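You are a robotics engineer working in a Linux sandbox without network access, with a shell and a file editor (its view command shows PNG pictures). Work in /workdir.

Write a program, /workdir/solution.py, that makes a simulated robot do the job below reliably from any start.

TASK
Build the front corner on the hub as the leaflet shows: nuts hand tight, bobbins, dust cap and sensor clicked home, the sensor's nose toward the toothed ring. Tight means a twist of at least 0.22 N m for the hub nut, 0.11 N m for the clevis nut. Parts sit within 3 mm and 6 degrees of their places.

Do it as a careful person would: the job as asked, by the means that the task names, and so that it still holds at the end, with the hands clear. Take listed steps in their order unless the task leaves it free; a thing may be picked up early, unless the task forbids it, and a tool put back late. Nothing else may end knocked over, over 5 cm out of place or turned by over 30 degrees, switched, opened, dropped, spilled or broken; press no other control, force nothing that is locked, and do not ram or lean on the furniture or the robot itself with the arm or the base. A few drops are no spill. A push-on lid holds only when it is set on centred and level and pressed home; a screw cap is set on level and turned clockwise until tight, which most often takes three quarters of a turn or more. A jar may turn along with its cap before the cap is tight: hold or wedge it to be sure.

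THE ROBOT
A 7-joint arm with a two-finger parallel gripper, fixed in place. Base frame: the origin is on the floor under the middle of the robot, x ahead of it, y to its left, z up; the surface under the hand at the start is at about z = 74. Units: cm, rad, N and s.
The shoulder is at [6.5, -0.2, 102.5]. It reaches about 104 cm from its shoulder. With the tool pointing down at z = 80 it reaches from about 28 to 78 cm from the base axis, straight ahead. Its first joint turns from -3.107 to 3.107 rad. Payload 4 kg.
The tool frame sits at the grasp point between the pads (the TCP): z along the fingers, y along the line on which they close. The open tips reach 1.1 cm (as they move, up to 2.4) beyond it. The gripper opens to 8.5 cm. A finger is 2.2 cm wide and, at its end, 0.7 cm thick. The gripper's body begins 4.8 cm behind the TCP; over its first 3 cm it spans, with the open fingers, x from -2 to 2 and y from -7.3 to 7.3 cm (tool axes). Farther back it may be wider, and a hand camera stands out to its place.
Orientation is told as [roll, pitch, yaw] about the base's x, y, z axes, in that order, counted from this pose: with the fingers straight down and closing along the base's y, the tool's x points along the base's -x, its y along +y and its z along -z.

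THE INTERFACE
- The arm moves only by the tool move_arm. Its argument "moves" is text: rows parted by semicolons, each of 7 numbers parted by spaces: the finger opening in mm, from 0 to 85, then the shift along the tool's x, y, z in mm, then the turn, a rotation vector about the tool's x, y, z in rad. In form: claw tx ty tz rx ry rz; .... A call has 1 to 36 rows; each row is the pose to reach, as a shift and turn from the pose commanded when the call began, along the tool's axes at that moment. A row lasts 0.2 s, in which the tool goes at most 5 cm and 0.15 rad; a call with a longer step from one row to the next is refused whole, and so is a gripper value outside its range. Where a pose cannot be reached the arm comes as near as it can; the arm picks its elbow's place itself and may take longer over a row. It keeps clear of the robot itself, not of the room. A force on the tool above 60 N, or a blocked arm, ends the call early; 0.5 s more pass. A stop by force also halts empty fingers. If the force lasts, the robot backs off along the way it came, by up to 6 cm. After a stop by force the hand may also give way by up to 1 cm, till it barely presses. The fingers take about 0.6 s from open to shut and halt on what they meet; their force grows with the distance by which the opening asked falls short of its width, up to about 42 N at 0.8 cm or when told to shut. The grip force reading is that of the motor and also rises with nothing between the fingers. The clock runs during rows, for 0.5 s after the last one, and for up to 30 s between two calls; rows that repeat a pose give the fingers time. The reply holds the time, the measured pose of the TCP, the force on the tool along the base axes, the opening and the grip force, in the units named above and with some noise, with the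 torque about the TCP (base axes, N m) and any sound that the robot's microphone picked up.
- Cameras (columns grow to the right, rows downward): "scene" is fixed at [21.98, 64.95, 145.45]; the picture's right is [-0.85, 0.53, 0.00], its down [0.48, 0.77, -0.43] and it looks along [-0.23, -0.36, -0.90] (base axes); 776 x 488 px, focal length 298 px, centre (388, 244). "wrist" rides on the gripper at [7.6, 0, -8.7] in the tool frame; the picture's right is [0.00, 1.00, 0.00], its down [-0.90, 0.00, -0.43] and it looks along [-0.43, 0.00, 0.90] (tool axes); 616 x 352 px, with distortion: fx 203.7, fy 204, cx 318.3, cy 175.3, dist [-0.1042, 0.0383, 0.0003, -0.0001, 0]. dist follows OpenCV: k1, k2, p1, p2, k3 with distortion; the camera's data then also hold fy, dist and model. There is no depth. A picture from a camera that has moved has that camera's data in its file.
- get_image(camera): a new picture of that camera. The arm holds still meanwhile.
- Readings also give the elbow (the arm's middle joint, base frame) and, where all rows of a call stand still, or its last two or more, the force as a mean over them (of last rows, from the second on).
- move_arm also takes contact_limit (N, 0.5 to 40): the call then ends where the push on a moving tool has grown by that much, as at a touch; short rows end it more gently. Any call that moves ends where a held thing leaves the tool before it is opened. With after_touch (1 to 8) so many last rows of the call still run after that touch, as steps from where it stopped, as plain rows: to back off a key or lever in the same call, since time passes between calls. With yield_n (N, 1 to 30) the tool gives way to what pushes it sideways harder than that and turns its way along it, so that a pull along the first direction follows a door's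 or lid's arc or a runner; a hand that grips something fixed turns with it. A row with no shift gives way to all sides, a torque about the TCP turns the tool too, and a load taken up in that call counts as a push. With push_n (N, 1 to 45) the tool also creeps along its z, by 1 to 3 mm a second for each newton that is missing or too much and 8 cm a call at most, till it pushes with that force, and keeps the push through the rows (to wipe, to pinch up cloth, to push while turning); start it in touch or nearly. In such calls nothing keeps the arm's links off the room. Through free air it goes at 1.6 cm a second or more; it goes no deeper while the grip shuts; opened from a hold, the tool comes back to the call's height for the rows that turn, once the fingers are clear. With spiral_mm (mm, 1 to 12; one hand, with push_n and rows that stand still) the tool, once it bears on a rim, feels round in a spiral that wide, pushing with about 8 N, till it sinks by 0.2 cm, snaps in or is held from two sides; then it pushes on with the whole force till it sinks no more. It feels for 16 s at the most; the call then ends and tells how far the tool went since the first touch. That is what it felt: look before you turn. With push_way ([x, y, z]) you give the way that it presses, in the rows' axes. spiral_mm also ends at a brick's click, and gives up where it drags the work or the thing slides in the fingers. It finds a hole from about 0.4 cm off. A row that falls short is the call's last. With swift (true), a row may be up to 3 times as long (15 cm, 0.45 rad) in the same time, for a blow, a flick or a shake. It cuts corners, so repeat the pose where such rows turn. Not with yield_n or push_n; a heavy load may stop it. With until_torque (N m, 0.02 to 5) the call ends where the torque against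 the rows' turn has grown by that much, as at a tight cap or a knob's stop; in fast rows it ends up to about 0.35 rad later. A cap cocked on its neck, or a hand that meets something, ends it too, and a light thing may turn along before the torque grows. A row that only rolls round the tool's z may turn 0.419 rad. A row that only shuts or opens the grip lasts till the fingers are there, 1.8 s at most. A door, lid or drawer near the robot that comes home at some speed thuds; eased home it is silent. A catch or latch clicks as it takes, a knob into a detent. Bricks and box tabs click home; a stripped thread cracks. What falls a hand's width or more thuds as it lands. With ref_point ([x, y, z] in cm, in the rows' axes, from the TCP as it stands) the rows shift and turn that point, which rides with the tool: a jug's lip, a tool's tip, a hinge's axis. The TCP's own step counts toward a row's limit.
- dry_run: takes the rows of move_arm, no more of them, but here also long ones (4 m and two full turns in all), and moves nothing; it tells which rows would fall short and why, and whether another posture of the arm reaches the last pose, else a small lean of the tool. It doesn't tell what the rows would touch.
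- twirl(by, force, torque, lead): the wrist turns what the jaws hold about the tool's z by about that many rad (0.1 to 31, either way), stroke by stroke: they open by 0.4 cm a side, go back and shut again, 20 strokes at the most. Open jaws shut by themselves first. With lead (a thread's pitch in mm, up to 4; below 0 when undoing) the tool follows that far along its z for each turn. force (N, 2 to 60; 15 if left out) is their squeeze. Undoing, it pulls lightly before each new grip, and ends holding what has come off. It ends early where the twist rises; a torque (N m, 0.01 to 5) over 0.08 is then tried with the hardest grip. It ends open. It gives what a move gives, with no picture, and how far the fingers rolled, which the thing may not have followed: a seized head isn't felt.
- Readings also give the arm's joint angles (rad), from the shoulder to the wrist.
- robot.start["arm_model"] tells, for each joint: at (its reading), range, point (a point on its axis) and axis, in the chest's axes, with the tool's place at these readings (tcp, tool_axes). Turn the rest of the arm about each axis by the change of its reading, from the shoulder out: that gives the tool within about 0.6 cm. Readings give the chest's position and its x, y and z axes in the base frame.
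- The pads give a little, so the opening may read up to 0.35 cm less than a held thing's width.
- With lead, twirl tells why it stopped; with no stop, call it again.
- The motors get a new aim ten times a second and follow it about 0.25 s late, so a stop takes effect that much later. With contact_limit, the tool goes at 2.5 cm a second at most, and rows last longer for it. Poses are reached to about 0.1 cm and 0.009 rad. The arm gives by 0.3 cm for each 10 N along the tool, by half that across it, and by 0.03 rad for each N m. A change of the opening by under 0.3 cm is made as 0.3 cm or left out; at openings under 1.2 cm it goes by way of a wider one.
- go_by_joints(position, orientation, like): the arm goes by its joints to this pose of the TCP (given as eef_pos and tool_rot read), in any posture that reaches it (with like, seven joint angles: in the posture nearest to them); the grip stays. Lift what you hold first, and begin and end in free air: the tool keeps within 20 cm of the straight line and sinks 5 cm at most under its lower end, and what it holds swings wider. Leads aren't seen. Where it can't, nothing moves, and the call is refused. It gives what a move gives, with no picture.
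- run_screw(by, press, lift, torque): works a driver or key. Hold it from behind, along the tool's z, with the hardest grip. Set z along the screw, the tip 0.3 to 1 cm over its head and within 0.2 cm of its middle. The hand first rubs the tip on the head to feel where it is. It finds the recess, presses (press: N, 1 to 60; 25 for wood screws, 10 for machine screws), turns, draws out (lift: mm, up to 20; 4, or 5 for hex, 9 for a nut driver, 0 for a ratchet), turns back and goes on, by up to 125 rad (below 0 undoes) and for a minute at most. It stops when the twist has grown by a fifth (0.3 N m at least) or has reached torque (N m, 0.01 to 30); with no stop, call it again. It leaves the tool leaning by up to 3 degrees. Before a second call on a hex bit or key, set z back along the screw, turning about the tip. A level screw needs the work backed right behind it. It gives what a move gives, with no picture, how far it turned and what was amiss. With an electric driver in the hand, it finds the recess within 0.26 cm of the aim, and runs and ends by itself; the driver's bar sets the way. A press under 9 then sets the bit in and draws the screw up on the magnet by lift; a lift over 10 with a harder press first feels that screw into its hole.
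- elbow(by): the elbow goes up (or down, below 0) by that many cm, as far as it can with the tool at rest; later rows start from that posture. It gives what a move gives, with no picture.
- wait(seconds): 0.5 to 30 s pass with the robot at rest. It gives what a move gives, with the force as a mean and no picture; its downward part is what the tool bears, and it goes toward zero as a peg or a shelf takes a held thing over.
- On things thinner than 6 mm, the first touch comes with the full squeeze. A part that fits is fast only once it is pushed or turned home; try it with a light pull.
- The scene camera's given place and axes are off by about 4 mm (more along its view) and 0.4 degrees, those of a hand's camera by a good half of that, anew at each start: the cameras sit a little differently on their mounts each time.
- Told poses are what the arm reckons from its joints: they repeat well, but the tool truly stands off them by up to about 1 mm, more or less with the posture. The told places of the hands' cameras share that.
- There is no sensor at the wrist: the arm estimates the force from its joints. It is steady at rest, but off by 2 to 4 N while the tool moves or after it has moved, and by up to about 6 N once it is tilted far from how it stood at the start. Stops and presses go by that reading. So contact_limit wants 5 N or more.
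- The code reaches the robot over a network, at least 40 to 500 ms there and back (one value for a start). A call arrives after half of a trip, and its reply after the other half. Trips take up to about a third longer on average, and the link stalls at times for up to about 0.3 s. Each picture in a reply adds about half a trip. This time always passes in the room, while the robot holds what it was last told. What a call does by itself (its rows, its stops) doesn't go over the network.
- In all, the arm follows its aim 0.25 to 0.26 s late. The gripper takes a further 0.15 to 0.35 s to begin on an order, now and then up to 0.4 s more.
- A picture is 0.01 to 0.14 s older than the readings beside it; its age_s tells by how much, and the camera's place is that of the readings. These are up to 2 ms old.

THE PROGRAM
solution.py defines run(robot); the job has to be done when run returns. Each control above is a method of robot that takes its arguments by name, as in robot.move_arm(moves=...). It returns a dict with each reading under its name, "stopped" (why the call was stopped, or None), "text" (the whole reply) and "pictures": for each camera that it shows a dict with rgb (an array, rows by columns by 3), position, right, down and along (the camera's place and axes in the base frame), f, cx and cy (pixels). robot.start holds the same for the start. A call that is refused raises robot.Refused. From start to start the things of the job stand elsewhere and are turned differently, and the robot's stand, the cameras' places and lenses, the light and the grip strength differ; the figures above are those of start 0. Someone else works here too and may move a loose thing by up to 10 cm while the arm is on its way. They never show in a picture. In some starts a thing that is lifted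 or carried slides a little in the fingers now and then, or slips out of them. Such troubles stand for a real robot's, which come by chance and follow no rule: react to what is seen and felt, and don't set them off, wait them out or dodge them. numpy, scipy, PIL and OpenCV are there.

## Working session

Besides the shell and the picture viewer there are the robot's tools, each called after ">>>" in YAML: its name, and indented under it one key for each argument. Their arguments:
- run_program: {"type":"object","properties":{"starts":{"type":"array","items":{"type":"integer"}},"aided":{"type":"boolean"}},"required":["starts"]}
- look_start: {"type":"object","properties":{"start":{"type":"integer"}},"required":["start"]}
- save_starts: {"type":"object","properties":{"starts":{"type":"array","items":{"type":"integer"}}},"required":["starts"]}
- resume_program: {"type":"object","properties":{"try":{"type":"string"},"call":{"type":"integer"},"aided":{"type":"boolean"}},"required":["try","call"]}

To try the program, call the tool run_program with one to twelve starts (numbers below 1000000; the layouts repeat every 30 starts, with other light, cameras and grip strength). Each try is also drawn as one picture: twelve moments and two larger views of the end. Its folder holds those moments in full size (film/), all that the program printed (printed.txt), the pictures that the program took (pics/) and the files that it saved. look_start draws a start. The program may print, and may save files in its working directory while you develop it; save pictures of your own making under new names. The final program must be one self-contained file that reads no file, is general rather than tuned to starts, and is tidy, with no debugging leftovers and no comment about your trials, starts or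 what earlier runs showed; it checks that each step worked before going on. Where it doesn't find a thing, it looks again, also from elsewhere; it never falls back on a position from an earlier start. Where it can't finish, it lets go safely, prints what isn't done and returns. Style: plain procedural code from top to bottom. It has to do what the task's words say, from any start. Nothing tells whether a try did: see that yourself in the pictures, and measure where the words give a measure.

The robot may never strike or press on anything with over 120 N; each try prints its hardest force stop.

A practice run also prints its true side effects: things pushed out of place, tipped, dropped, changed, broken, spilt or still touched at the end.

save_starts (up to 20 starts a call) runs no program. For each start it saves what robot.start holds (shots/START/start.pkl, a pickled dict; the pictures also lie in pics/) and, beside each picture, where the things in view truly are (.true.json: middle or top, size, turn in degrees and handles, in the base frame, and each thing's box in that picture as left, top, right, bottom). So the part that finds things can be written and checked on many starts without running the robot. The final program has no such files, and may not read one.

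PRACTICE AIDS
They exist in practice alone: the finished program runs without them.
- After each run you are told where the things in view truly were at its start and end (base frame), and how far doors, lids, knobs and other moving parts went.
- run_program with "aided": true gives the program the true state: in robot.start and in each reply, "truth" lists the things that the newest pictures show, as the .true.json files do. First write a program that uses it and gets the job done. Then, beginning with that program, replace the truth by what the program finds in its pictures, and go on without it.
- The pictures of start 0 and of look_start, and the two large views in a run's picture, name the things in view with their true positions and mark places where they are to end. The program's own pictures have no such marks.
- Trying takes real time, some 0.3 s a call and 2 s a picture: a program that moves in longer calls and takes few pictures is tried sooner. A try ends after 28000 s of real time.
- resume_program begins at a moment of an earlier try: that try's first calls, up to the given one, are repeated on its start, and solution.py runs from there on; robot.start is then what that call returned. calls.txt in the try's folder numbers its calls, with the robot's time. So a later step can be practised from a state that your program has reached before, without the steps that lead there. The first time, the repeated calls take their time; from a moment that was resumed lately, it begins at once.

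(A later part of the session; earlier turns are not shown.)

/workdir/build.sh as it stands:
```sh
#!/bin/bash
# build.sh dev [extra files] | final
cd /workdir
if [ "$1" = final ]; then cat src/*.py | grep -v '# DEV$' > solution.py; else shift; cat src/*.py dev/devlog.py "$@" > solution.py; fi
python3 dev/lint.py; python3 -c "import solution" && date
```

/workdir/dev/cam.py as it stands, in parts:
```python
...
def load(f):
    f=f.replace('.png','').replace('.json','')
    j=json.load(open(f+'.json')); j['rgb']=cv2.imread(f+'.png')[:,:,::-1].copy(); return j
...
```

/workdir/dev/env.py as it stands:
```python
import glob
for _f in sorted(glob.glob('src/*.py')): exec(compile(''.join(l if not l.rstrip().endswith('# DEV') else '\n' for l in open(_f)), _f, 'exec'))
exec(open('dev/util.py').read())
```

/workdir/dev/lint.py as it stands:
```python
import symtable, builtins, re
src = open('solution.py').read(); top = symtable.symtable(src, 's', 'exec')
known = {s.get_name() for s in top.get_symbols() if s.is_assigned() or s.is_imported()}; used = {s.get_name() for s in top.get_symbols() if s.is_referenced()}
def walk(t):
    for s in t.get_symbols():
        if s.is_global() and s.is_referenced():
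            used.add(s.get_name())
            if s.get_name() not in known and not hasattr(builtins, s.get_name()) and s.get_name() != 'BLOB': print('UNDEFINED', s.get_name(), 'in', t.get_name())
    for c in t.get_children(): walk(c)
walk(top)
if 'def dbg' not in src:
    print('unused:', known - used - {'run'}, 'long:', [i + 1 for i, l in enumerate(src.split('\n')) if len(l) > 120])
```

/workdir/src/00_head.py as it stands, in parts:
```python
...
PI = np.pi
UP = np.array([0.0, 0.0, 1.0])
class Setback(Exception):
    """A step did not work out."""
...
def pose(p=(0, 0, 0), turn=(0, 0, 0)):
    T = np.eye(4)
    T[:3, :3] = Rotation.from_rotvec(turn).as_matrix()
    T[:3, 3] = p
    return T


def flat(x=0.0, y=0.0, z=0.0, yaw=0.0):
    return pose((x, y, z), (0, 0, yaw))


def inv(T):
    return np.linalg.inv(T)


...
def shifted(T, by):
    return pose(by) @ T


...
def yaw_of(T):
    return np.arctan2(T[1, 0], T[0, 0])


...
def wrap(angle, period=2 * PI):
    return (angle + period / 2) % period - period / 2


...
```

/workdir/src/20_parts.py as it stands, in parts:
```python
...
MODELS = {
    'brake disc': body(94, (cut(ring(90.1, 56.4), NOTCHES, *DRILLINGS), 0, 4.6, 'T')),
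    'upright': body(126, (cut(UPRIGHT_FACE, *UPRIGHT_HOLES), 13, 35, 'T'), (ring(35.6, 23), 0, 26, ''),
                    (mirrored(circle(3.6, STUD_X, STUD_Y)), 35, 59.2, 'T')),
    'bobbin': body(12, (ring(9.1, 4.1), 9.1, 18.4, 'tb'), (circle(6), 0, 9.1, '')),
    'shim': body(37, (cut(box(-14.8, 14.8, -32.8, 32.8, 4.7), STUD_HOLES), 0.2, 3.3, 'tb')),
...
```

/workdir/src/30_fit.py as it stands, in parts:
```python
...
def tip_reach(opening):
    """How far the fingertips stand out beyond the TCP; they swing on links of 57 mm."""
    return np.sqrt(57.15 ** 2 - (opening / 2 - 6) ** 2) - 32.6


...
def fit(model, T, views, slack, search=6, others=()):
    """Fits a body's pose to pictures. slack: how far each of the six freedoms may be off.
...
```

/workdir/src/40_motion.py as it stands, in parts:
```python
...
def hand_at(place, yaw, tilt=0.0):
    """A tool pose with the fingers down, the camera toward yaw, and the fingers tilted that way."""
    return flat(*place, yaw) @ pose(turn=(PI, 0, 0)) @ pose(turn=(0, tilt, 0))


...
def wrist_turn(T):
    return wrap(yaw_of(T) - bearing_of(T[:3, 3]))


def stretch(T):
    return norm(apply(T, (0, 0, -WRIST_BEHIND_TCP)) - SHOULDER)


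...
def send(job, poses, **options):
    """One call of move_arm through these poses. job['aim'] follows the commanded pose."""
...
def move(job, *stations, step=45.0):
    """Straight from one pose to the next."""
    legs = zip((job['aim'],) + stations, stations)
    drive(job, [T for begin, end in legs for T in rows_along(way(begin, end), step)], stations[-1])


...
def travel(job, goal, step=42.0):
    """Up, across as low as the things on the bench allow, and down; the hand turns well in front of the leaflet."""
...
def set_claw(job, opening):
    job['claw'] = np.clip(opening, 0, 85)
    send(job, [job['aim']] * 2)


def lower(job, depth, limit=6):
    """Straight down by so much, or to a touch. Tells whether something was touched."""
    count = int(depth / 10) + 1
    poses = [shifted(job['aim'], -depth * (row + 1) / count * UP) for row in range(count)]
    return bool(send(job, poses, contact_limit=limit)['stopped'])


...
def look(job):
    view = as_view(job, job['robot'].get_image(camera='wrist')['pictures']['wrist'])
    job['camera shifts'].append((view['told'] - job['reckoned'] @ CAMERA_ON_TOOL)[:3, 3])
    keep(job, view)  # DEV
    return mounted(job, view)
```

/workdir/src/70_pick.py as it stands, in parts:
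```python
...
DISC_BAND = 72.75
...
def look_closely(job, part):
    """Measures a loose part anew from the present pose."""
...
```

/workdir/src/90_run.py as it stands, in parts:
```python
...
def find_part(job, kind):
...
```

```bash
cd /workdir && ls runs | tail -12; ./L 034 | head -120
```

```text
029_start0
030_start0
031_start0
032_start0
033_start1
033_start10
033_start2
033_start3
034_start1
034_start10
034_start2
034_start4
runs/034_start4
  #0 t=0  p=314.4,335.5,1042.8 w=2.22 F=0.0,0.0,0.0 M=0.00,0.00,0.00 o=85.2 g=0 q3=-0.0 
  #1 t=8 take_posture<find_hub p=394.0,312.5,1033.0 w=0.00 F=1.1,0.2,1.7 M=-0.15,0.17,0.19 o=85.2 g=0 q3=0.1 
  #3 t=13 drive<move p=-60.6,8.6,178.6 w=-1.81 F=1.1,0.8,1.4 M=-0.22,0.26,0.13 o=85.2 g=0 q3=0.3 
  #5 t=19 drive<move p=41.9,7.3,178.2 w=1.25 F=0.4,0.6,0.2 M=-0.09,-0.05,0.21 o=85.2 g=0 q3=-0.4 
  #6 t=21 drive<move p=60.0,6.5,178.0 w=1.80 F=-0.9,-1.2,-0.8 M=-0.05,0.01,0.03 o=85.2 g=0 q3=-0.5 
  #8 t=26 drive<move p=-0.8,-89.9,176.0 w=0.00 F=-0.1,0.2,1.7 M=-0.28,0.11,0.04 o=85.2 g=0 q3=-0.0 
  #10 t=30 drive<move p=-0.6,-50.6,179.0 w=0.00 F=0.5,0.2,0.5 M=-0.06,0.20,0.06 o=85.2 g=0 q3=0.1 
hub [445.26 374.35 740.51] -45.13 mount [-1.07  0.48  5.65  1.49 -0.61 -0.16] [-0.01 -0.4   0.08  0.38  0.16  1.52  0.02] [0.98 0.98 0.99 0.99 0.99]
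  #12 t=34 drive<travel p=-280.1,-171.2,193.0 w=-0.65 F=0.6,0.4,1.5 M=-0.09,0.19,0.08 o=85.2 g=0 q3=0.0 
  #14 t=38 drive<move p=49.7,-171.3,192.9 w=0.15 F=-0.1,0.8,0.9 M=-0.33,0.14,0.11 o=85.2 g=0 q3=0.2 
  #16 t=42 drive<move p=379.5,-172.2,193.8 w=0.82 F=0.2,-0.1,-0.4 M=-0.06,-0.04,0.08 o=85.2 g=0 q3=0.3 
  #18 t=46 drive<move p=379.9,49.5,219.0 w=0.58 F=1.2,1.1,1.9 M=-0.26,0.20,0.08 o=85.2 g=0 q3=0.2 
  #20 t=50 drive<move p=50.8,50.4,219.0 w=0.10 F=-0.1,0.6,3.0 M=-0.21,-0.01,0.23 o=85.2 g=0 q3=0.3 
  #22 t=54 drive<move p=-280.0,49.7,218.2 w=-0.44 F=-0.1,1.8,2.7 M=-0.37,0.04,0.14 o=85.2 g=0 q3=0.5 
hub [445.5  374.85 740.28] -44.98 mount [-1.13  0.56  5.74  1.4   0.14 -1.76] [-0.    0.21 -0.47  0.32  0.35  0.14  0.2 ] [0.98 0.98 0.99 0.99 0.99 0.97 0.87 0.99 1.  ]
brake disc [(0.67, -184, 18), (0.35, -185, 18), (0.25, -185, 18), (0.2, -184, 19)]
upright [(0.75, 297, 125), (0.71, 297, 125), (0.09, -700, -141), (0.09, 456, 109), (0.09, 449, 96), (0.06, -633, 90), (0.05, -187, 34), (0.05, 629, 116)]
bobbin [(0.94, -382, -140), (0.94, -345, -159), (0.92, -364, -103), (0.92, -326, -122), (0.92, -401, -84), (0.89, -420, -122), (0.88, -364, -103), (0.36, -401, -84)]
shim [(0.99, 361, -41), (0.96, 361, -41)]
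spacer [(0.86, 58, -168)]
hub nut [(0.9, 251, -61), (0.85, 251, -61), (0.23, 251, -61)]
dust cap [(0.85, 169, -29), (0.76, 168, -29), (0.23, 170, -28)]
clevis [(0.77, 337, -164), (0.16, 657, 123), (0.15, 657, 67), (0.14, 330, -163), (0.12, 654, -74), (0.1, 143, -155), (0.1, 654, -131), (0.08, -185, -125)]
seal ring [(0.81, -177, -129), (0.78, -177, -128), (0.41, 143, -164), (0.4, 146, -164), (0.06, 241, -62)]
toothed ring [(0.77, 146, -163), (0.75, 146, -163), (0.4, -174, -128), (0.36, -178, -128), (0.07, 153, 46)]
bearing [(0.87, -27, 158), (0.81, -58, -150), (0.79, -58, -150), (0.15, -31, 154)]
sensor [(0.73, 182, 32), (0.2, -24, -218), (0.2, 157, 43), (0.18, 222, -220), (0.17, 73, -220), (0.17, -59, 152), (0.16, 633, -151), (0.16, -174, -217)]
clevis nut [(0.78, 365, -104), (0.76, 434, -96), (0.75, 365, -103), (0.74, 434, -97), (0.2, 154, 30), (0.2, 168, 56), (0.19, 210, 42), (0.18, 195, 30)]
== 0 brake disc: resume at call 23 real 112
    plan brake disc 12.7 lean 0.0 50.5
  #24 t=88 drive<travel p=-190.4,-53.0,89.8 w=1.13 F=0.6,-0.3,-0.2 M=-0.16,0.02,0.14 o=50.0 g=0 q3=-0.0 
    close brake disc [(0.76, array([ 0.26,  0.3 ,  0.33,  0.  , -0.  , -0.  ]))]
    plan brake disc 10.6 lean 0.0 50.5
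  #26 t=91 drive<move p=-191.3,-53.3,69.7 w=1.11 F=1.1,-0.5,0.8 M=-0.02,0.19,0.06 o=50.0 g=0 q3=-0.0 
  #27 t=93 drive<move p=-191.0,-53.0,57.8 w=1.12 F=0.3,-0.4,0.5 M=-0.05,0.09,0.21 o=50.0 g=0 q3=-0.0 
  #28 t=95 lower<take p=-190.8,-53.8,34.7 w=1.12 F=-0.1,0.5,0.3 M=-0.19,-0.02,0.00 o=50.0 g=0 q3=-0.0 
    miss [-0.19 -0.56 -0.58  0.74 -1.17  2.46]
  #29 t=97 set_claw<take p=-190.7,-53.9,34.6 w=1.12 F=0.1,-0.5,0.3 M=-0.06,-0.07,0.04 o=34.4 g=35 q3=-0.0 
  #30 t=99 drive<travel p=-191.4,-53.2,87.3 w=1.13 F=1.8,0.1,-0.7 M=-0.11,0.45,-0.10 o=0.0 g=29 q3=-0.0 stopped in row 7: the held thing left the tool; the commanded pose is now the measured one
SETBACK the brake disc slipped out of the fingers
  #32 t=102 set_claw<regroup p=-191.4,-53.2,87.2 w=1.12 F=1.7,1.0,-0.7 M=-0.07,0.34,0.02 o=8.0 g=0 q3=-0.0 
  #33 t=104 drive<move p=-191.4,-52.3,117.3 w=1.12 F=1.3,0.1,-0.7 M=-0.17,0.20,0.27 o=8.0 g=0 q3=-0.0 
  #34 t=108 drive<travel p=-210.4,-172.5,193.0 w=-0.51 F=-0.8,0.6,0.8 M=-0.20,-0.10,0.04 o=84.8 g=0 q3=0.4 
  #36 t=112 drive<move p=120.3,-172.9,191.8 w=0.34 F=-0.1,0.6,-0.2 M=-0.13,0.04,-0.00 o=84.8 g=0 q3=0.3 
  #38 t=116 drive<move p=449.6,-172.6,192.3 w=0.90 F=-1.0,-0.3,1.1 M=-0.11,-0.08,-0.03 o=84.8 g=0 q3=0.4 
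  #40 t=120 drive<move p=450.1,49.4,219.9 w=0.66 F=-0.8,1.3,2.2 M=-0.30,-0.26,-0.12 o=84.8 g=0 q3=0.3 
  #42 t=124 drive<move p=120.6,50.3,219.4 w=0.22 F=0.3,0.8,1.7 M=-0.11,0.07,0.09 o=84.8 g=0 q3=0.3 
  #44 t=128 drive<move p=-210.0,51.0,219.1 w=-0.33 F=0.5,0.5,1.6 M=-0.03,0.17,0.20 o=84.8 g=0 q3=0.6 
brake disc [(0.94, -184, 36), (0.51, -185, 36)]
upright [(0.72, 297, 125), (0.67, 296, 125), (0.08, 454, 114), (0.08, 449, 95), (0.07, -181, 50), (0.07, 117, 176), (0.06, 648, 93), (0.05, 641, -99)]
bobbin [(0.94, -326, -122), (0.9, -364, -103), (0.9, -345, -160), (0.89, -382, -141), (0.88, -401, -84), (0.86, -420, -122)]
shim [(0.97, 361, -40), (0.85, 361, -41), (0.7, 361, -40)]
spacer [(0.88, 58, -168), (0.18, 52, -167)]
hub nut [(0.92, 251, -61), (0.83, 250, -61), (0.27, 251, -61)]
dust cap [(0.8, 169, -29), (0.53, 169, -30)]
clevis [(0.8, 337, -164), (0.8, 337, -164), (0.23, 665, -48), (0.21, 670, 141), (0.17, 663, -128), (0.14, 670, 51), (0.13, 152, -172), (0.11, -167, -139)]
seal ring [(0.79, -177, -128), (0.41, -177, -129), (0.31, 146, -164), (0.23, -176, -129), (0.08, 258, -62), (0.06, 244, -60), (0.02, 666, 149)]
toothed ring [(0.72, 146, -163), (0.34, -177, -128), (0.25, -174, -128), (0.17, -177, -127), (0.06, 259, -62)]
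bearing [(0.84, -27, 158), (0.82, -58, -150), (0.75, -26, 158), (0.75, -58, -150)]
sensor [(1.04, 181, 33), (0.26, 197, 35), (0.2, 2, 174), (0.19, 275, -219), (0.18, 28, -218), (0.13, -219, -218), (0.13, -53, 180), (0.13, 125, -221)]
clevis nut [(0.81, 365, -104), (0.79, 434, -96), (0.78, 365, -103), (0.7, 365, -103), (0.56, 434, -96), (0.18, -304, -108), (0.16, 182, 58), (0.15, 106, -229)]
    plan brake disc 12.2 lean 0.0 50.5
  #46 t=163 drive<travel p=-192.4,-36.6,90.6 w=1.10 F=1.6,-0.3,-0.2 M=-0.12,0.26,0.04 o=50.8 g=0 q3=0.1 
    close brake disc [(0.75, array([ 0.06,  0.38,  0.46,  0.  , -0.  , -0.  ]))]
    plan brake disc 10.6 lean 0.0 50.5
  #48 t=165 drive<move p=-192.5,-35.4,70.4 w=1.11 F=1.6,-0.7,0.5 M=0.01,0.21,0.24 o=50.8 g=0 q3=0.1 
  #49 t=167 drive<move p=-192.5,-35.9,56.8 w=1.11 F=1.3,-0.3,-0.3 M=-0.06,0.26,-0.14 o=50.8 g=0 q3=0.1 
  #50 t=169 lower<take p=-192.6,-36.0,35.3 w=1.11 F=0.4,-0.4,-0.4 M=-0.02,0.11,0.34 o=50.8 g=0 q3=0.1 
    miss [-0.33  0.    0.05 -0.89 -2.43  1.99]
  #51 t=171 set_claw<take p=-192.5,-36.1,35.4 w=1.11 F=0.4,0.8,-0.1 M=0.06,0.11,0.22 o=34.4 g=36 q3=0.1 
  #52 t=173 drive<travel p=-192.0,-36.0,86.1 w=1.11 F=0.4,-0.4,-0.2 M=-0.14,0.00,0.01 o=22.8 g=2 q3=0.1 stopped in row 6: the held thing left the tool; the commanded pose is now the measured one
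SETBACK the brake disc slipped out of the fingers
  #54 t=176 set_claw<regroup p=-192.1,-35.9,86.3 w=1.11 F=1.4,-0.0,-1.2 M=-0.18,0.25,-0.10 o=30.8 g=0 q3=0.1 
  #55 t=178 drive<move p=-192.2,-36.3,116.5 w=1.11 F=1.0,-1.6,-1.7 M=0.06,0.15,0.03 o=30.8 g=0 q3=0.1 
  #56 t=183 drive<travel p=-349.7,-172.0,193.4 w=-0.75 F=1.0,-0.0,-0.9 M=-0.16,0.28,-0.00 o=85.2 g=0 q3=0.1 
  #58 t=187 drive<move p=-20.5,-172.9,192.5 w=-0.04 F=-0.1,0.4,-0.0 M=-0.25,0.01,0.06 o=85.2 g=0 q3=0.2 
  #60 t=191 drive<move p=310.5,-171.7,192.7 w=0.71 F=-1.0,0.1,1.5 M=-0.15,-0.15,0.05 o=85.2 g=0 q3=0.3 
  #62 t=194 drive<move p=309.3,49.6,219.0 w=0.50 F=-0.8,0.4,1.9 M=-0.19,-0.09,0.00 o=85.2 g=0 q3=0.2 
  #64 t=198 drive<move p=-19.9,49.5,219.2 w=-0.02 F=1.8,0.4,1.2 M=-0.19,0.25,0.23 o=85.2 g=0 q3=0.4 
  #66 t=203 drive<move p=-349.8,49.8,218.8 w=-0.53 F=0.1,0.3,2.1 M=-0.21,0.00,0.04 o=85.2 g=0 q3=0.6 
brake disc [(0.59, -183, 45), (0.54, -182, 45)]
upright [(0.76, 297, 125), (0.66, 297, 125), (0.1, 456, 109), (0.07, 441, 80), (0.06, -141, 182), (0.06, -24, -239), (0.05, -453, -236), (0.05, -17, 196)]
bobbin [(0.94, -420, -122), (0.92, -401, -84), (0.91, -326, -122), (0.9, -345, -159), (0.89, -364, -103), (0.89, -401, -84), (0.86, -363, -103), (0.79, -383, -141)]
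shim [(0.99, 361, -41), (0.95, 361, -41)]
spacer [(0.85, 57, -168), (0.19, 63, -167)]
hub nut [(0.91, 251, -62), (0.74, 251, -61), (0.2, 243, -64)]
dust cap [(0.85, 169, -29), (0.78, 168, -29)]
clevis [(0.78, 337, -164), (0.12, 133, -161), (0.1, 305, 127), (0.1, 155, -167), (0.1, -58, -150), (0.07, -183, -127), (0.07, -185, -123), (0.06, 639, 76)]
seal ring [(0.81, -177, -129), (0.8, -176, -128), (0.43, 148, -164), (0.37, 145, -165), (0.07, 249, -56), (0.06, 243, -61), (0.03, -636, -113), (0.01, -635, 79)]
toothed ring [(0.74, 146, -163), (0.74, 146, -163), (0.41, -178, -128), (0.38, -175, -128), (0.03, -643, -112), (0.02, -648, 79)]
bearing [(0.86, -58, -150), (0.86, -26, 158), (0.33, -59, -149)]
sensor [(1.14, 182, 32), (0.23, -226, -220), (0.17, 601, -111), (0.15, 163, 43), (0.14, -76, -218), (0.14, 267, -220), (0.13, -26, -150), (0.12, -2, 134)]
clevis nut [(0.81, 433, -96), (0.75, 365, -103), (0.73, 365, -103), (0.29, 428, -87), (0.2, 154, 29), (0.17, -152, -66), (0.17, 168, 56), (0.15, -209, 18)]
    plan brake disc 13.3 lean 0.0 50.5
  #68 t=237 drive<travel p=-191.5,-26.4,90.2 w=1.10 F=1.6,0.7,0.4 M=-0.32,0.25,0.02 o=50.4 g=0 q3=0.0 
    close brake disc [(0.73, array([ 0.52,  0.06,  0.32,  0.  , -0.  , -0.  ]))]
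    plan brake disc 10.7 lean 0.0 50.5
  #70 t=240 drive<move p=-191.9,-25.5,70.1 w=1.10 F=0.6,0.1,0.1 M=-0.21,0.16,0.09 o=50.4 g=0 q3=0.0 
  #71 t=242 drive<move p=-191.7,-25.8,56.4 w=1.10 F=0.1,-0.4,0.3 M=-0.09,-0.05,0.09 o=50.4 g=0 q3=0.0 
  #72 t=244 lower<take p=-191.6,-25.5,35.5 w=1.10 F=1.3,-0.4,1.7 M=-0.18,0.40,-0.09 o=50.4 g=0 q3=0.0 
    miss [ 0.52  0.27  0.47 -0.74 -1.02 -1.29]
  #73 t=245 set_claw<take p=-191.6,-25.5,35.6 w=1.10 F=1.0,-1.7,0.7 M=0.13,0.35,-0.13 o=34.4 g=36 q3=0.0 
  #74 t=247 drive<travel p=-191.6,-25.8,85.8 w=1.10 F=0.6,0.1,-1.9 M=-0.17,0.10,0.08 o=0.0 g=29 q3=0.0 stopped in row 6: the held thing left the tool; the commanded pose is now the measured one
SETBACK the brake disc slipped out of the fingers
Setback: the brake disc slipped out of the fingers.
Setback: the brake disc slipped out of the fingers.
Setback: the brake disc slipped out of the fingers.
Stopped: the brake disc could not be fitted.
Not fitted: brake disc, bobbin, bobbin, bobbin, bobbin, bobbin, bobbin, seal ring, bearing, spacer, upright, bearing, toothed ring, hub nut, dust cap, sensor, shim, clevis, clevis nut, clevis nut
```

```bash
cd /workdir && for s in 1 2 3; do grep -A22 '== 0' runs/033_start$s/log.txt | grep -v picture | cut -c1-210 | sed -n 8,16p; done
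cat > dev/e19.py <<'E'
def disc_tool(T, a, depth, roll, pitch):
    best = None
    for side in (1, -1):
        mid = flat(*T[:3, 3], yaw_of(T) + a) @ flat(DISC_BAND, 0, 2.3) @ pose(turn=(0, -roll, 0)) @ flat(yaw=side * PI / 2)
        tool = mid @ hand_at((0, 0, 0), 0, pitch) @ flat(z=-tip_reach(34.5) + (2.3 + depth + 11 * np.sin(pitch)) / np.cos(pitch) + 17 * roll)
        if best is None or abs(wrist_turn(tool)) < abs(wrist_turn(best)): best = tool
    return best
def do_step(job, step):
    part = find_part(job, 'brake disc')
    rest = job['rests'][0][1]
    cands = [wrap(yaw_of(rest) + k * PI - yaw_of(part['pose'])) for k in (0, 1)]
    a0 = min(cands, key=lambda a: stretch(disc_tool(part['pose'], a, 4, 0, 0))) + yaw_of(part['pose'])
    cands = [wrap(yaw_of(rest) + PI / 2 + k * PI - yaw_of(part['pose'])) for k in (0, 1)]
    a1 = min(cands, key=lambda a: stretch(disc_tool(part['pose'], a, 4, 0, 0))) + yaw_of(part['pose'])
    for name, a, depth, roll, pitch in [('btw', a0, 4, 0, 0), ('btw', a0, 10, 0, 0), ('btw', a0, 2, 0.08, 0), ('btw', a0, 2, 0.16, 0), ('btw', a0, 1.5, 0.12, 0.35),
                                        ('notch', a1, 4, 0, 0), ('notch', a1, 10, 0, 0), ('notch', a1, 2, 0.16, 0)]:
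        job['claw'] = 50
        rel = lambda: np.round((a - yaw_of(part['pose'])) / (PI / 6)) * PI / 6
        tool = disc_tool(part['pose'], rel(), depth, roll, pitch)
        travel(job, shifted(tool, 55 * UP)); look_closely(job, part)
        tool = disc_tool(part['pose'], rel(), depth, roll, pitch)
        move(job, tool @ flat(z=-35)); move(job, tool, step=10)
        set_claw(job, 0)
        held = inv(job['tool']) @ part['pose']; low = job['aim']
        move(job, shifted(low, 12 * UP), step=8)
        out = []
        for claw in (0, 28, 31, 34):
            if claw: set_claw(job, claw)
            view = look(job)
            T = view['tool'] @ held
            seen, ag = max((fit(MODELS['brake disc'], view['tool'] @ flat(z=17) @ pose(turn=(r, 0, 0)) @ flat(z=-17) @ held, [view], (3, 3, 5, .1, .1, .05)) for r in (0, -.06, .06)), key=lambda r: r[1])
            view['fits'].append(('brake disc', seen))
            out.append(f"g={job['reply']['grip_force']:.0f} o={job['opening']:.1f} dz={seen[2,3]-T[2,3]:.1f} ({ag:.2f})")
            if seen[2, 3] - T[2, 3] < -5: break
        print(name, depth, roll, pitch, ' | '.join(out))
        move(job, shifted(low, 1 * UP), step=8); set_claw(job, 50); move(job, job['aim'] @ flat(z=-30))
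    raise Setback('done')
E
bash build.sh dev dev/e19.py
```

```text
  #28 t=89 lower<take p=-268.4,54.1,34.1 w=-0.14 F=-0.9,-0.5,0.8 M=0.07,-0.16,0.00 o=42.8 g=0 q3=0.3 
    miss [ 0.18 -0.41 -0.52 -2.94  3.9  -1.65]
  #29 t=91 set_claw<take p=-268.7,53.9,34.4 w=-0.14 F=-1.7,-0.7,1.0 M=0.27,-0.17,0.05 o=34.4 g=36 q3=0.3 
  #30 t=93 move<take p=-268.7,54.3,59.1 w=-0.14 F=-0.9,-0.2,-5.9 M=0.18,-0.63,-0.04 o=34.4 g=36 q3=0.4 
  #31 t=95 move<travel p=-268.3,53.6,173.0 w=-0.14 F=-0.5,0.8,0.4 M=-0.04,0.01,-0.09 o=0.0 g=29 q3=0.3 stopped in row 5: the held thing left the tool; the commanded pose is now the measured one
SETBACK the arm was stopped on its way
  #33 t=96 set_claw<regroup p=-268.5,53.6,172.9 w=-0.14 F=-0.3,0.8,0.7 M=-0.04,0.02,-0.02 o=8.0 g=0 q3=0.3 
  #34 t=99 move<regroup p=-268.6,53.7,202.5 w=-0.14 F=-1.1,-0.1,-0.1 M=0.13,-0.04,-0.16 o=8.0 g=0 q3=0.3 
  #35 t=102 move<travel p=-210.0,-171.8,193.2 w=-0.45 F=-0.4,-0.0,-0.2 M=0.38,0.00,-0.00 o=85.3 g=0 q3=0.5 
  #28 t=82 lower<take p=-378.9,21.8,37.8 w=-0.74 F=1.2,-0.1,-1.0 M=0.03,0.08,0.07 o=42.9 g=0 q3=0.6 
    miss [ 0.2   0.18  0.54 -3.62 -1.16  0.83]
  #29 t=84 set_claw<take p=-379.1,22.0,37.7 w=-0.73 F=0.9,0.1,-1.0 M=0.00,0.00,0.22 o=34.6 g=40 q3=0.6 
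  #30 t=87 move<take p=-378.5,21.4,63.0 w=-0.74 F=-0.1,0.4,-4.0 M=0.14,0.01,-0.17 o=32.3 g=41 q3=0.6 
  #31 t=88 move<travel p=-377.6,21.3,122.1 w=-0.75 F=0.1,-0.1,-0.8 M=-0.06,-0.02,-0.07 o=0.0 g=29 q3=0.6 stopped in row 3: the held thing left the tool; the commanded pose is now the measured one
SETBACK the arm was stopped on its way
  #33 t=90 set_claw<regroup p=-377.7,22.6,123.9 w=-0.75 F=0.1,-0.9,-1.5 M=0.02,-0.08,-0.13 o=8.0 g=0 q3=0.6 
  #34 t=92 move<regroup p=-378.3,23.0,154.6 w=-0.75 F=0.2,0.6,-3.1 M=-0.09,-0.04,-0.14 o=8.0 g=0 q3=0.6 
  #35 t=96 move<travel p=-210.5,-172.2,193.0 w=-0.71 F=-0.3,0.8,0.2 M=-0.12,-0.01,0.09 o=85.1 g=0 q3=0.3 
  #28 t=90 lower<take p=-256.6,23.3,35.6 w=-0.65 F=-0.3,-0.4,3.3 M=0.30,-0.12,-0.03 o=42.3 g=0 q3=0.4 
    miss [ 0.16 -0.46  0.64  3.25  0.15 -1.85]
  #29 t=92 set_claw<take p=-256.4,23.3,35.7 w=-0.65 F=-0.4,-0.1,3.2 M=0.33,-0.22,0.04 o=34.5 g=29 q3=0.4 
  #30 t=94 move<take p=-256.3,23.4,59.8 w=-0.65 F=0.2,0.5,-4.0 M=-0.16,-0.44,-0.12 o=34.5 g=29 q3=0.5 
  #31 t=99 move<travel p=36.7,64.0,199.0 w=1.04 F=0.0,-0.6,-4.9 M=0.30,-0.23,-0.07 o=34.5 g=29 q3=0.2 
    held brake disc 0.93 [-0.05  0.05 -0.41 -2.77 -0.74 -4.18] [ -0.08 -72.7   19.96]
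      closely [-0.06  0.05 -0.39 -2.56 -0.61 -4.05]
    base 0.98 [ 0.19 -0.61  0.04 -0.82]
    off [   1.23    0.88  125.51  -12.07  -14.11 2101.33] cost 7.3
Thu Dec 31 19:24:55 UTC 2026
```

```bash
cd /workdir && ls runs | tail -4 && tail -5 solution.py
```

```text
034_start1
034_start10
034_start2
034_start4
            out.append(f"g={job['reply']['grip_force']:.0f} o={job['opening']:.1f} dz={seen[2,3]-T[2,3]:.1f} ({ag:.2f})")
            if seen[2, 3] - T[2, 3] < -5: break
        print(name, depth, roll, pitch, ' | '.join(out))
        move(job, shifted(low, 1 * UP), step=8); set_claw(job, 50); move(job, job['aim'] @ flat(z=-30))
    raise Setback('done')
```

>>> run_program:
  starts: [1,4,3]

```text
start 1: the program ran to its end; ended at 216 s after 125 calls; force stops 0; side effects: none; picture: runs/035_start1/film.png
truly, at the start (base frame, cm): floating brake disc middle [26.7, 67.6, 75.8], turned -31.0 degrees; seal ring middle [27.4, 46.4, 74.4], turned -47.0 degrees; wheel bearing middle [39.3, 57.1, 74.6], turned 170.0 degrees; bearing spacer middle [32.7, 38.8, 74.7], turned -138.0 degrees; front upright middle [75.8, 28.2, 76.9], turned -33.0 degrees; wheel bearing middle [37.1, 29.8, 74.6], turned 41.0 degrees; toothed speed ring middle [45.0, 22.9, 74.5], turned 118.0 degrees; camber shim middle [65.5, 10.0, 75.3], turned 47.0 degrees; ball joint clevis middle [75.5, -3.2, 74.6], turned -150.0 degrees; drive bobbin middle [11.0, 53.4, 75.4], turned -49.0 degrees; drive bobbin middle [13.8, 50.2, 75.4], turned -49.0 degrees; drive bobbin middle [16.5, 47.0, 75.4], turned -49.0 degrees; drive bobbin middle [14.2, 56.2, 75.4], turned -49.0 degrees; drive bobbin middle [17.0, 53.0, 75.4], turned -49.0 degrees; drive bobbin middle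 [19.7, 49.8, 75.4], turned -49.0 degrees; hub nut middle [55.9, 10.7, 74.6], turned -25.0 degrees
truly, at the end (base frame, cm): floating brake disc middle [27.0, 68.0, 75.8], turned -33.0 degrees; seal ring middle [27.4, 46.4, 74.4], turned -47.0 degrees; wheel bearing middle [39.3, 57.1, 74.6], turned 170.0 degrees; bearing spacer middle [32.7, 38.8, 74.7], turned -138.0 degrees; front upright middle [75.8, 28.2, 76.9], turned -33.0 degrees; wheel bearing middle [37.1, 29.8, 74.6], turned 41.0 degrees; toothed speed ring middle [45.0, 22.9, 74.5], turned 118.0 degrees; camber shim middle [65.5, 10.0, 75.3], turned 47.0 degrees; ball joint clevis middle [75.5, -3.2, 74.6], turned -150.0 degrees; drive bobbin middle [11.0, 53.4, 75.4], turned -49.0 degrees; drive bobbin middle [13.8, 50.2, 75.4], turned -49.0 degrees; drive bobbin middle [16.5, 47.0, 75.4], turned -49.0 degrees; drive bobbin middle [14.2, 56.2, 75.4], turned -49.0 degrees; drive bobbin middle [17.0, 53.0, 75.4], turned -49.0 degrees; drive bobbin middle [19.7, 49.8, 75.4], turned -49.0 degrees; hub nut middle [55.9, 10.7, 74.6], turned -25.0 degrees
btw 4 0 0 g=36 o=34.4 dz=0.3 (0.99) | g=36 o=34.4 dz=0.2 (1.00) | g=21 o=34.4 dz=-5.6 (0.44)
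btw 10 0 0 g=36 o=34.4 dz=0.2 (0.99) | g=36 o=34.4 dz=0.2 (0.99) | g=21 o=34.4 dz=-7.1 (0.99)
btw 2 0.08 0 g=35 o=34.4 dz=-0.9 (0.99) | g=36 o=34.4 dz=-1.0 (0.99) | g=22 o=34.4 dz=-5.0 (0.43) | g=0 o=34.4 dz=-6.6 (0.27)
btw 2 0.16 0 g=36 o=34.4 dz=-0.0 (0.99) | g=36 o=34.4 dz=-0.1 (0.98) | g=21 o=34.4 dz=-6.4 (0.56)
btw 1.5 0.12 0.35 g=36 o=34.4 dz=-2.0 (1.00) | g=36 o=34.4 dz=-3.8 (0.99) | g=21 o=34.4 dz=-6.2 (1.00)
notch 4 0 0 g=36 o=34.4 dz=-5.9 (0.99)
notch 10 0 0 g=36 o=34.4 dz=-5.5 (0.98)
notch 2 0.16 0 g=36 o=34.4 dz=-6.5 (0.98)
Stopped: done.
Not fitted: brake disc, bobbin, bobbin, bobbin, bobbin, bobbin, bobbin, seal ring, bearing, spacer, upright, bearing, toothed ring, hub nut, dust cap, sensor, shim, clevis, clevis nut, clevis nut

start 4: the program ran to its end; ended at 168 s after 77 calls; force stops 0; side effects: fc disc is still touched; picture: runs/035_start4/film.png
truly, at the start (base frame, cm): floating brake disc middle [32.8, 51.9, 75.8], turned -50.0 degrees; seal ring middle [22.9, 40.9, 74.4], turned -22.0 degrees; wheel bearing middle [29.8, 31.0, 74.6], turned -2.0 degrees; bearing spacer middle [36.7, 21.4, 74.7], turned 86.0 degrees; front upright middle [73.6, 26.3, 76.9], turned 129.0 degrees; wheel bearing middle [53.8, 50.6, 74.6], turned 137.0 degrees; toothed speed ring middle [43.3, 15.5, 74.5], turned -44.0 degrees; camber shim middle [67.2, 9.0, 75.3], turned 31.0 degrees; ball joint clevis middle [55.7, 3.1, 74.6], turned -45.0 degrees; drive bobbin middle [6.1, 58.6, 75.4], turned -72.0 degrees; drive bobbin middle [7.5, 54.6, 75.4], turned -72.0 degrees; drive bobbin middle [8.8, 50.6, 75.4], turned -72.0 degrees; drive bobbin middle [10.1, 59.9, 75.4], turned -72.0 degrees; drive bobbin middle [11.4, 55.9, 75.4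], turned -72.0 degrees; drive bobbin middle [12.8, 51.9, 75.4], turned -72.0 degrees; hub nut middle [57.9, 15.3, 74.6], turned -57.0 degrees
truly, at the end (base frame, cm): floating brake disc middle [33.0, 51.6, 75.8], turned -51.0 degrees; seal ring middle [22.9, 40.9, 74.4], turned -22.0 degrees; wheel bearing middle [29.8, 31.0, 74.6], turned -2.0 degrees; bearing spacer middle [36.7, 21.4, 74.7], turned 86.0 degrees; front upright middle [73.6, 26.3, 76.9], turned 129.0 degrees; wheel bearing middle [53.8, 50.6, 74.6], turned 137.0 degrees; toothed speed ring middle [43.3, 15.5, 74.5], turned -44.0 degrees; camber shim middle [67.2, 9.0, 75.3], turned 31.0 degrees; ball joint clevis middle [55.7, 3.1, 74.6], turned -45.0 degrees; drive bobbin middle [6.1, 58.6, 75.4], turned -72.0 degrees; drive bobbin middle [7.5, 54.6, 75.4], turned -72.0 degrees; drive bobbin middle [8.8, 50.6, 75.4], turned -72.0 degrees; drive bobbin middle [10.1, 59.9, 75.4], turned -72.0 degrees; drive bobbin middle [11.4, 55.9, 75.4], turned -72.0 degrees; drive bobbin middle [12.8, 51.9, 75.4], turned -72.0 degrees; hub nut middle [57.9, 15.3, 74.6], turned -57.0 degrees
btw 4 0 0 g=36 o=34.4 dz=-0.6 (0.97) | g=36 o=34.4 dz=-0.7 (0.97) | g=20 o=34.4 dz=-5.6 (0.39)
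btw 10 0 0 g=35 o=34.4 dz=0.3 (0.97) | g=36 o=34.4 dz=0.3 (0.96) | g=22 o=34.4 dz=-5.9 (1.00)
btw 2 0.08 0 g=36 o=34.4 dz=0.2 (0.92) | g=35 o=34.4 dz=0.2 (0.92) | g=22 o=34.4 dz=-5.7 (0.41)
btw 2 0.16 0 g=36 o=34.4 dz=2.5 (0.69) | g=36 o=34.4 dz=2.6 (0.67) | g=21 o=34.4 dz=-6.4 (0.58)
Stopped: the arm was stopped on its way.
Not fitted: brake disc, bobbin, bobbin, bobbin, bobbin, bobbin, bobbin, seal ring, bearing, spacer, upright, bearing, toothed ring, hub nut, dust cap, sensor, shim, clevis, clevis nut, clevis nut

start 3: the program ran to its end; ended at 221 s after 129 calls; force stops 0; side effects: none; picture: runs/035_start3/film.png
truly, at the start (base frame, cm): floating brake disc middle [16.5, 63.0, 75.8], turned -52.0 degrees; seal ring middle [10.1, 42.6, 74.4], turned -31.0 degrees; wheel bearing middle [27.7, 51.8, 74.6], turned -127.0 degrees; bearing spacer middle [18.8, 35.2, 74.7], turned -57.0 degrees; front upright middle [72.8, 16.4, 76.9], turned -2.0 degrees; wheel bearing middle [24.4, 28.5, 74.6], turned -171.0 degrees; toothed speed ring middle [36.3, 15.1, 74.5], turned -28.0 degrees; camber shim middle [49.8, 5.1, 75.3], turned 75.0 degrees; ball joint clevis middle [58.8, -7.2, 74.6], turned -141.0 degrees; hub nut middle [51.4, 17.4, 74.6], turned -39.0 degrees; dust cap middle [31.1, 23.0, 74.7], turned -44.0 degrees; speed sensor middle [57.0, 27.3, 76.3], turned -55.0 degrees; clevis nut middle [59.0, 6.9, 74.5], turned -63.0 degrees; clevis nut middle [64.8, 0.3, 74.5], turned -23.0 degrees; sensor rest middle [57.2, 27.0, 74.8], turned -55.0 degrees; shim rest middle [49.8, 5.1, 74.6], turned -15.0 degrees
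truly, at the end (base frame, cm): floating brake disc middle [16.7, 63.4, 75.8], turned -52.0 degrees; seal ring middle [10.1, 42.6, 74.4], turned -31.0 degrees; wheel bearing middle [27.7, 51.8, 74.6], turned -127.0 degrees; bearing spacer middle [18.8, 35.2, 74.7], turned -57.0 degrees; front upright middle [72.8, 16.4, 76.9], turned -2.0 degrees; wheel bearing middle [24.4, 28.5, 74.6], turned -171.0 degrees; toothed speed ring middle [36.3, 15.1, 74.5], turned -28.0 degrees; camber shim middle [49.8, 5.1, 75.3], turned 75.0 degrees; ball joint clevis middle [58.8, -7.2, 74.6], turned -141.0 degrees; drive bobbin middle [-1.9, 55.6, 75.4], turned -69.0 degrees; drive bobbin middle [-0.4, 51.7, 75.4], turned -69.0 degrees; drive bobbin middle [1.1, 47.8, 75.4], turned -69.0 degrees; drive bobbin middle [2.0, 57.2, 75.4], turned -69.0 degrees; drive bobbin middle [3.5, 53.3, 75.4], turned -69.0 degrees; drive bobbin middle [5.0, 49.4, 75.4], turned -69.0 degrees; hub nut middle [51.4, 17.4, 74.6], turned -39.0 degrees
btw 4 0 0 g=29 o=34.5 dz=-0.9 (0.99) | g=29 o=34.5 dz=-1.1 (1.00) | g=17 o=34.5 dz=-4.8 (0.44) | g=0 o=33.6 dz=-6.3 (0.20)
btw 10 0 0 g=29 o=34.5 dz=-0.4 (0.98) | g=29 o=34.5 dz=-0.5 (0.99) | g=18 o=34.5 dz=-6.3 (0.99)
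btw 2 0.08 0 g=28 o=34.5 dz=0.3 (0.98) | g=29 o=34.5 dz=0.3 (0.98) | g=17 o=34.5 dz=-5.9 (0.43)
btw 2 0.16 0 g=28 o=34.5 dz=0.6 (0.96) | g=28 o=34.5 dz=0.6 (0.96) | g=18 o=34.5 dz=-5.7 (0.56)
btw 1.5 0.12 0.35 g=28 o=34.5 dz=-0.8 (1.00) | g=28 o=34.5 dz=-1.3 (0.99) | g=17 o=34.5 dz=-1.2 (1.00) | g=0 o=34.5 dz=-2.8 (0.99)
notch 4 0 0 g=29 o=34.5 dz=-4.9 (0.99) | g=29 o=34.5 dz=-5.3 (1.00)
notch 10 0 0 g=28 o=34.5 dz=-5.2 (0.98)
notch 2 0.16 0 g=29 o=34.5 dz=-6.1 (0.96)
Stopped: done.
Not fitted: brake disc, bobbin, bobbin, bobbin, bobbin, bobbin, bobbin, seal ring, bearing, spacer, upright, bearing, toothed ring, hub nut, dust cap, sensor, shim, clevis, clevis nut, clevis nut
```

```bash
cd /workdir
cat > dev/e20.py <<'E'
def disc_tool(T, a, depth, roll, pitch=0):
    best = None
    for side in (1, -1):
        mid = flat(*T[:3, 3], yaw_of(T) + a) @ flat(DISC_BAND, 0, 2.3) @ pose(turn=(0, -roll, 0)) @ flat(yaw=side * PI / 2)
        tool = mid @ hand_at((0, 0, 0), 0, pitch) @ flat(z=-tip_reach(34.5) + (2.3 + depth + 11 * np.sin(pitch)) / np.cos(pitch))
        if best is None or abs(wrist_turn(tool)) < abs(wrist_turn(best)): best = tool
    return best
def do_step(job, step):
    part = find_part(job, 'brake disc')
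    rest = job['rests'][0][1]
    def nearest(angles):
        cands = [wrap(yaw_of(rest) + a - yaw_of(part['pose'])) for a in np.radians(angles)]
        return min(cands, key=lambda a: stretch(disc_tool(part['pose'], a, 4, 0, 0))) + yaw_of(part['pose'])
    a0, a1 = nearest([0, 180]), nearest([60, 120, 240, 300])
    for name, a, off, depth, roll in [('x', a0, 0, 1, 0), ('x', a0, 0, 0, 0), ('x', a0, 0, -1, 0), ('x', a0, 0, -2, 0), ('x', a0, 4, 4, 0), ('x', a0, 8, 4, 0), ('x', a0, 15, 4, 0), ('x', a0, 20, 4, 0),
                                      ('x', a0, 0, 4, -0.06), ('rail', a1, 0, None, 0), ('rail', a1, 0, None, 0.03)]:
        job['claw'] = 41
        rel = lambda: np.round((a - yaw_of(part['pose'])) / (PI / 3)) * PI / 3 + np.radians(off)
        tool = disc_tool(part['pose'], rel(), depth or 0, roll)
        travel(job, shifted(tool, 45 * UP)); look_closely(job, part)
        part['pose'][2, 3] = job['bench'] + 16
        tool = disc_tool(part['pose'], rel(), depth or 0, roll)
        move(job, tool @ flat(z=-12), step=15)
        if depth is None: lower(job, 16)
        else: move(job, tool, step=5)
        set_claw(job, 0)
        held = inv(job['tool']) @ part['pose']; low = job['tool']
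        out = [f"tips {job['tool'][2,3] - tip_reach(34.5) - part['pose'][2,3]:.1f} Fz {job['reply']['wrist_force'][2]}"]
        move(job, shifted(low, 12 * UP), step=8)
        for k in range(2):
            if k: send(job, [shifted(low, h * UP) for h in (30, 12, 30, 12, 30, 12, 12, 12)])
            view = look(job)
            T = view['tool'] @ held
            seen, ag = max((fit(MODELS['brake disc'], view['tool'] @ flat(z=17) @ pose(turn=(r, 0, 0)) @ flat(z=-17) @ held, [view], (3, 3, 5, .1, .1, .05)) for r in (0, -.06, .06)), key=lambda r: r[1])
            view['fits'].append(('brake disc', seen))
            out.append(f"g={job['reply']['grip_force']:.0f} o={job['opening']:.1f} dz={seen[2,3]-T[2,3]:.1f} yaw={wrap(yaw_of(seen)-yaw_of(T)):.3f} ({ag:.2f})")
            if seen[2, 3] - T[2, 3] < -4 or ag < .6: break
        print(name, off, depth, roll, ' | '.join(out))
        if job['opening'] > 30: move(job, shifted(low, 1 * UP), step=8)
        set_claw(job, 42); move(job, job['aim'] @ flat(z=-20))
    raise Setback('done')
E
bash build.sh dev dev/e20.py
cat > /tmp/a.py <<'E'
exec(open('dev/env.py').read())
import json,glob
for s in range(30):
    t=json.load(open(glob.glob(f'shots/{s}/pics/*scene.true.json')[0])) if glob.glob(f'shots/{s}/pics/*scene.true.json') else None
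    if s==0: print(type(t), (t if isinstance(t,list) else list(t.items()))[:2])
E
python3 /tmp/a.py | cut -c1-600; ls shots/0 shots/0/pics
```

```text
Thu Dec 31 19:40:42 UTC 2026
<class 'dict'> [('time_s', 0.0), ('things', [{'name': 'floating brake disc', 'centre': [22.6, 65.4, 75.8], 'size': [18.0, 18.0, 0.5], 'yaw': -20.0, 'tilt': 0, 'foot_top_z': [75.6, 76.1], 'box': [340, 346, 426, 442]}, {'name': 'seal ring', 'centre': [12.8, 51.4, 74.4], 'size': [5.0, 5.0, 0.8], 'yaw': -176.0, 'tilt': 0, 'foot_top_z': [74.0, 74.8], 'box': [376, 301, 397, 323]}, {'name': 'wheel bearing', 'centre': [29.4, 29.7, 74.6], 'size': [5.5, 5.5, 1.3], 'yaw': -55.0, 'tilt': 0, 'foot_top_z': [74.0, 75.3], 'box': [274, 265, 297, 286]}, {'name': 'bearing spacer', 'centre': [22.8, 39.1, 74.7], '
shots/0:
pics
start.pkl

shots/0/pics:
000_scene.json
000_scene.png
000_scene.true.json
000_wrist.json
000_wrist.png
000_wrist.true.json
```

>>> run_program:
  starts: [1,3]

```text
start 1: the program ran to its end; ended at 124 s after 53 calls; force stops 0; side effects: none; picture: runs/036_start1/film.png
truly, at the start (base frame, cm): floating brake disc middle [26.7, 67.6, 75.8], turned -31.0 degrees; seal ring middle [27.4, 46.4, 74.4], turned -47.0 degrees; wheel bearing middle [39.3, 57.1, 74.6], turned 170.0 degrees; bearing spacer middle [32.7, 38.8, 74.7], turned -138.0 degrees; front upright middle [75.8, 28.2, 76.9], turned -33.0 degrees; wheel bearing middle [37.1, 29.8, 74.6], turned 41.0 degrees; toothed speed ring middle [45.0, 22.9, 74.5], turned 118.0 degrees; camber shim middle [65.5, 10.0, 75.3], turned 47.0 degrees; ball joint clevis middle [75.5, -3.2, 74.6], turned -150.0 degrees; drive bobbin middle [11.0, 53.4, 75.4], turned -49.0 degrees; drive bobbin middle [13.8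, 50.2, 75.4], turned -49.0 degrees; drive bobbin middle [16.5, 47.0, 75.4], turned -49.0 degrees; drive bobbin middle [14.2, 56.2, 75.4], turned -49.0 degrees; drive bobbin middle [17.0, 53.0, 75.4], turned -49.0 degrees; drive bobbin middle [19.7, 49.8, 75.4], turned -49.0 degrees; hub nut middle [55.9, 10.7, 74.6], turned -25.0 degrees
truly, at the end (base frame, cm): floating brake disc middle [26.5, 67.8, 75.8], turned -30.0 degrees; seal ring middle [27.4, 46.4, 74.4], turned -47.0 degrees; wheel bearing middle [39.3, 57.1, 74.6], turned 170.0 degrees; bearing spacer middle [32.7, 38.8, 74.7], turned -138.0 degrees; front upright middle [75.8, 28.2, 76.9], turned -33.0 degrees; wheel bearing middle [37.1, 29.8, 74.6], turned 41.0 degrees; toothed speed ring middle [45.0, 22.9, 74.5], turned 118.0 degrees; camber shim middle [65.5, 10.0, 75.3], turned 47.0 degrees; ball joint clevis middle [75.5, -3.2, 74.6], turned -150.0 degrees; drive bobbin middle [11.0, 53.4, 75.4], turned -49.0 degrees; drive bobbin middle [14.2, 56.2, 75.4], turned -49.0 degrees; hub nut middle [55.9, 10.7, 74.6], turned -25.0 degrees; dust cap middle [57.5, 22.7, 74.7], turned -64.0 degrees; speed sensor middle [65.8, 18.8, 76.3], turned -18.0 degrees; disc rest middle [26.6, 67.6, 74.8], turned -31.0 degrees; bobbin rack middle [15.4, 51.6, 74.7], turned -49.0 degrees
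x 0 1 0 tips -1.0 Fz 0.0 | g=36 o=34.4 dz=-0.5 yaw=-0.002 (0.99) | g=36 o=34.4 dz=-0.7 yaw=-0.002 (1.00)
x 0 0 0 tips 0.1 Fz 1.3 | g=36 o=34.4 dz=-0.3 yaw=-0.001 (1.00) | g=36 o=34.4 dz=-0.3 yaw=-0.001 (1.00)
Stopped: the arm was stopped on its way.
Not fitted: brake disc, bobbin, bobbin, bobbin, bobbin, bobbin, bobbin, seal ring, bearing, spacer, upright, bearing, toothed ring, hub nut, dust cap, sensor, shim, clevis, clevis nut, clevis nut

start 3: the program ran to its end; ended at 129 s after 59 calls; force stops 0; side effects: none; picture: runs/036_start3/film.png
truly, at the start (base frame, cm): floating brake disc middle [16.5, 63.0, 75.8], turned -52.0 degrees; seal ring middle [10.1, 42.6, 74.4], turned -31.0 degrees; wheel bearing middle [27.7, 51.8, 74.6], turned -127.0 degrees; bearing spacer middle [18.8, 35.2, 74.7], turned -57.0 degrees; front upright middle [72.8, 16.4, 76.9], turned -2.0 degrees; wheel bearing middle [24.4, 28.5, 74.6], turned -171.0 degrees; toothed speed ring middle [36.3, 15.1, 74.5], turned -28.0 degrees; camber shim middle [49.8, 5.1, 75.3], turned 75.0 degrees; ball joint clevis middle [58.8, -7.2, 74.6], turned -141.0 degrees; hub nut middle [51.4, 17.4, 74.6], turned -39.0 degrees; dust cap middle [31.1, 23.0, 74.7], turned -44.0 degrees; speed sensor middle [57.0, 27.3, 76.3], turned -55.0 degrees; clevis nut middle [59.0, 6.9, 74.5], turned -63.0 degrees; clevis nut middle [64.8, 0.3, 74.5], turned -23.0 degrees; sensor rest middle [57.2, 27.0, 74.8], turned -55.0 degrees; shim rest middle [49.8, 5.1, 74.6], turned -15.0 degrees
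truly, at the end (base frame, cm): floating brake disc middle [13.9, 69.1, 75.5], turned -66.0 degrees; seal ring middle [10.1, 42.6, 74.4], turned -31.0 degrees; wheel bearing middle [27.7, 51.8, 74.6], turned -127.0 degrees; bearing spacer middle [18.8, 35.2, 74.7], turned -57.0 degrees; front upright middle [72.8, 16.4, 76.9], turned -2.0 degrees; wheel bearing middle [24.4, 28.5, 74.6], turned -171.0 degrees; toothed speed ring middle [36.3, 15.1, 74.5], turned -28.0 degrees; camber shim middle [49.8, 5.1, 75.3], turned 75.0 degrees; ball joint clevis middle [58.8, -7.2, 74.6], turned -141.0 degrees; drive bobbin middle [3.5, 53.3, 75.4], turned -69.0 degrees; drive bobbin middle [5.0, 49.4, 75.4], turned -69.0 degrees; hub nut middle [51.4, 17.4, 74.6], turned -39.0 degrees; dust cap middle [31.1, 23.0, 74.7], turned -44.0 degrees; speed sensor middle [57.0, 27.3, 76.3], turned -55.0 degrees; clevis nut middle [59.0, 6.9, 74.5], turned -63.0 degrees; clevis nut middle [64.8, 0.3, 74.5], turned -23.0 degrees
x 0 1 0 tips -0.4 Fz 2.0 | g=29 o=34.5 dz=-0.2 yaw=0.001 (0.99) | g=29 o=34.5 dz=-3.0 yaw=0.003 (0.63)
x 0 0 0 tips -0.2 Fz 1.9 | g=29 o=34.5 dz=-0.3 yaw=-0.001 (0.98) | g=21 o=0.0 dz=-6.7 yaw=-0.020 (0.13)
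x 0 -1 0 tips 1.4 Fz 1.9 | g=29 o=34.5 dz=-0.4 yaw=0.000 (0.99) | g=22 o=0.0 dz=-5.9 yaw=0.008 (0.15)
Stopped: the brake disc is not where it was seen.
Not fitted: brake disc, bobbin, bobbin, bobbin, bobbin, bobbin, bobbin, seal ring, bearing, spacer, upright, bearing, toothed ring, hub nut, dust cap, sensor, shim, clevis, clevis nut, clevis nut
```

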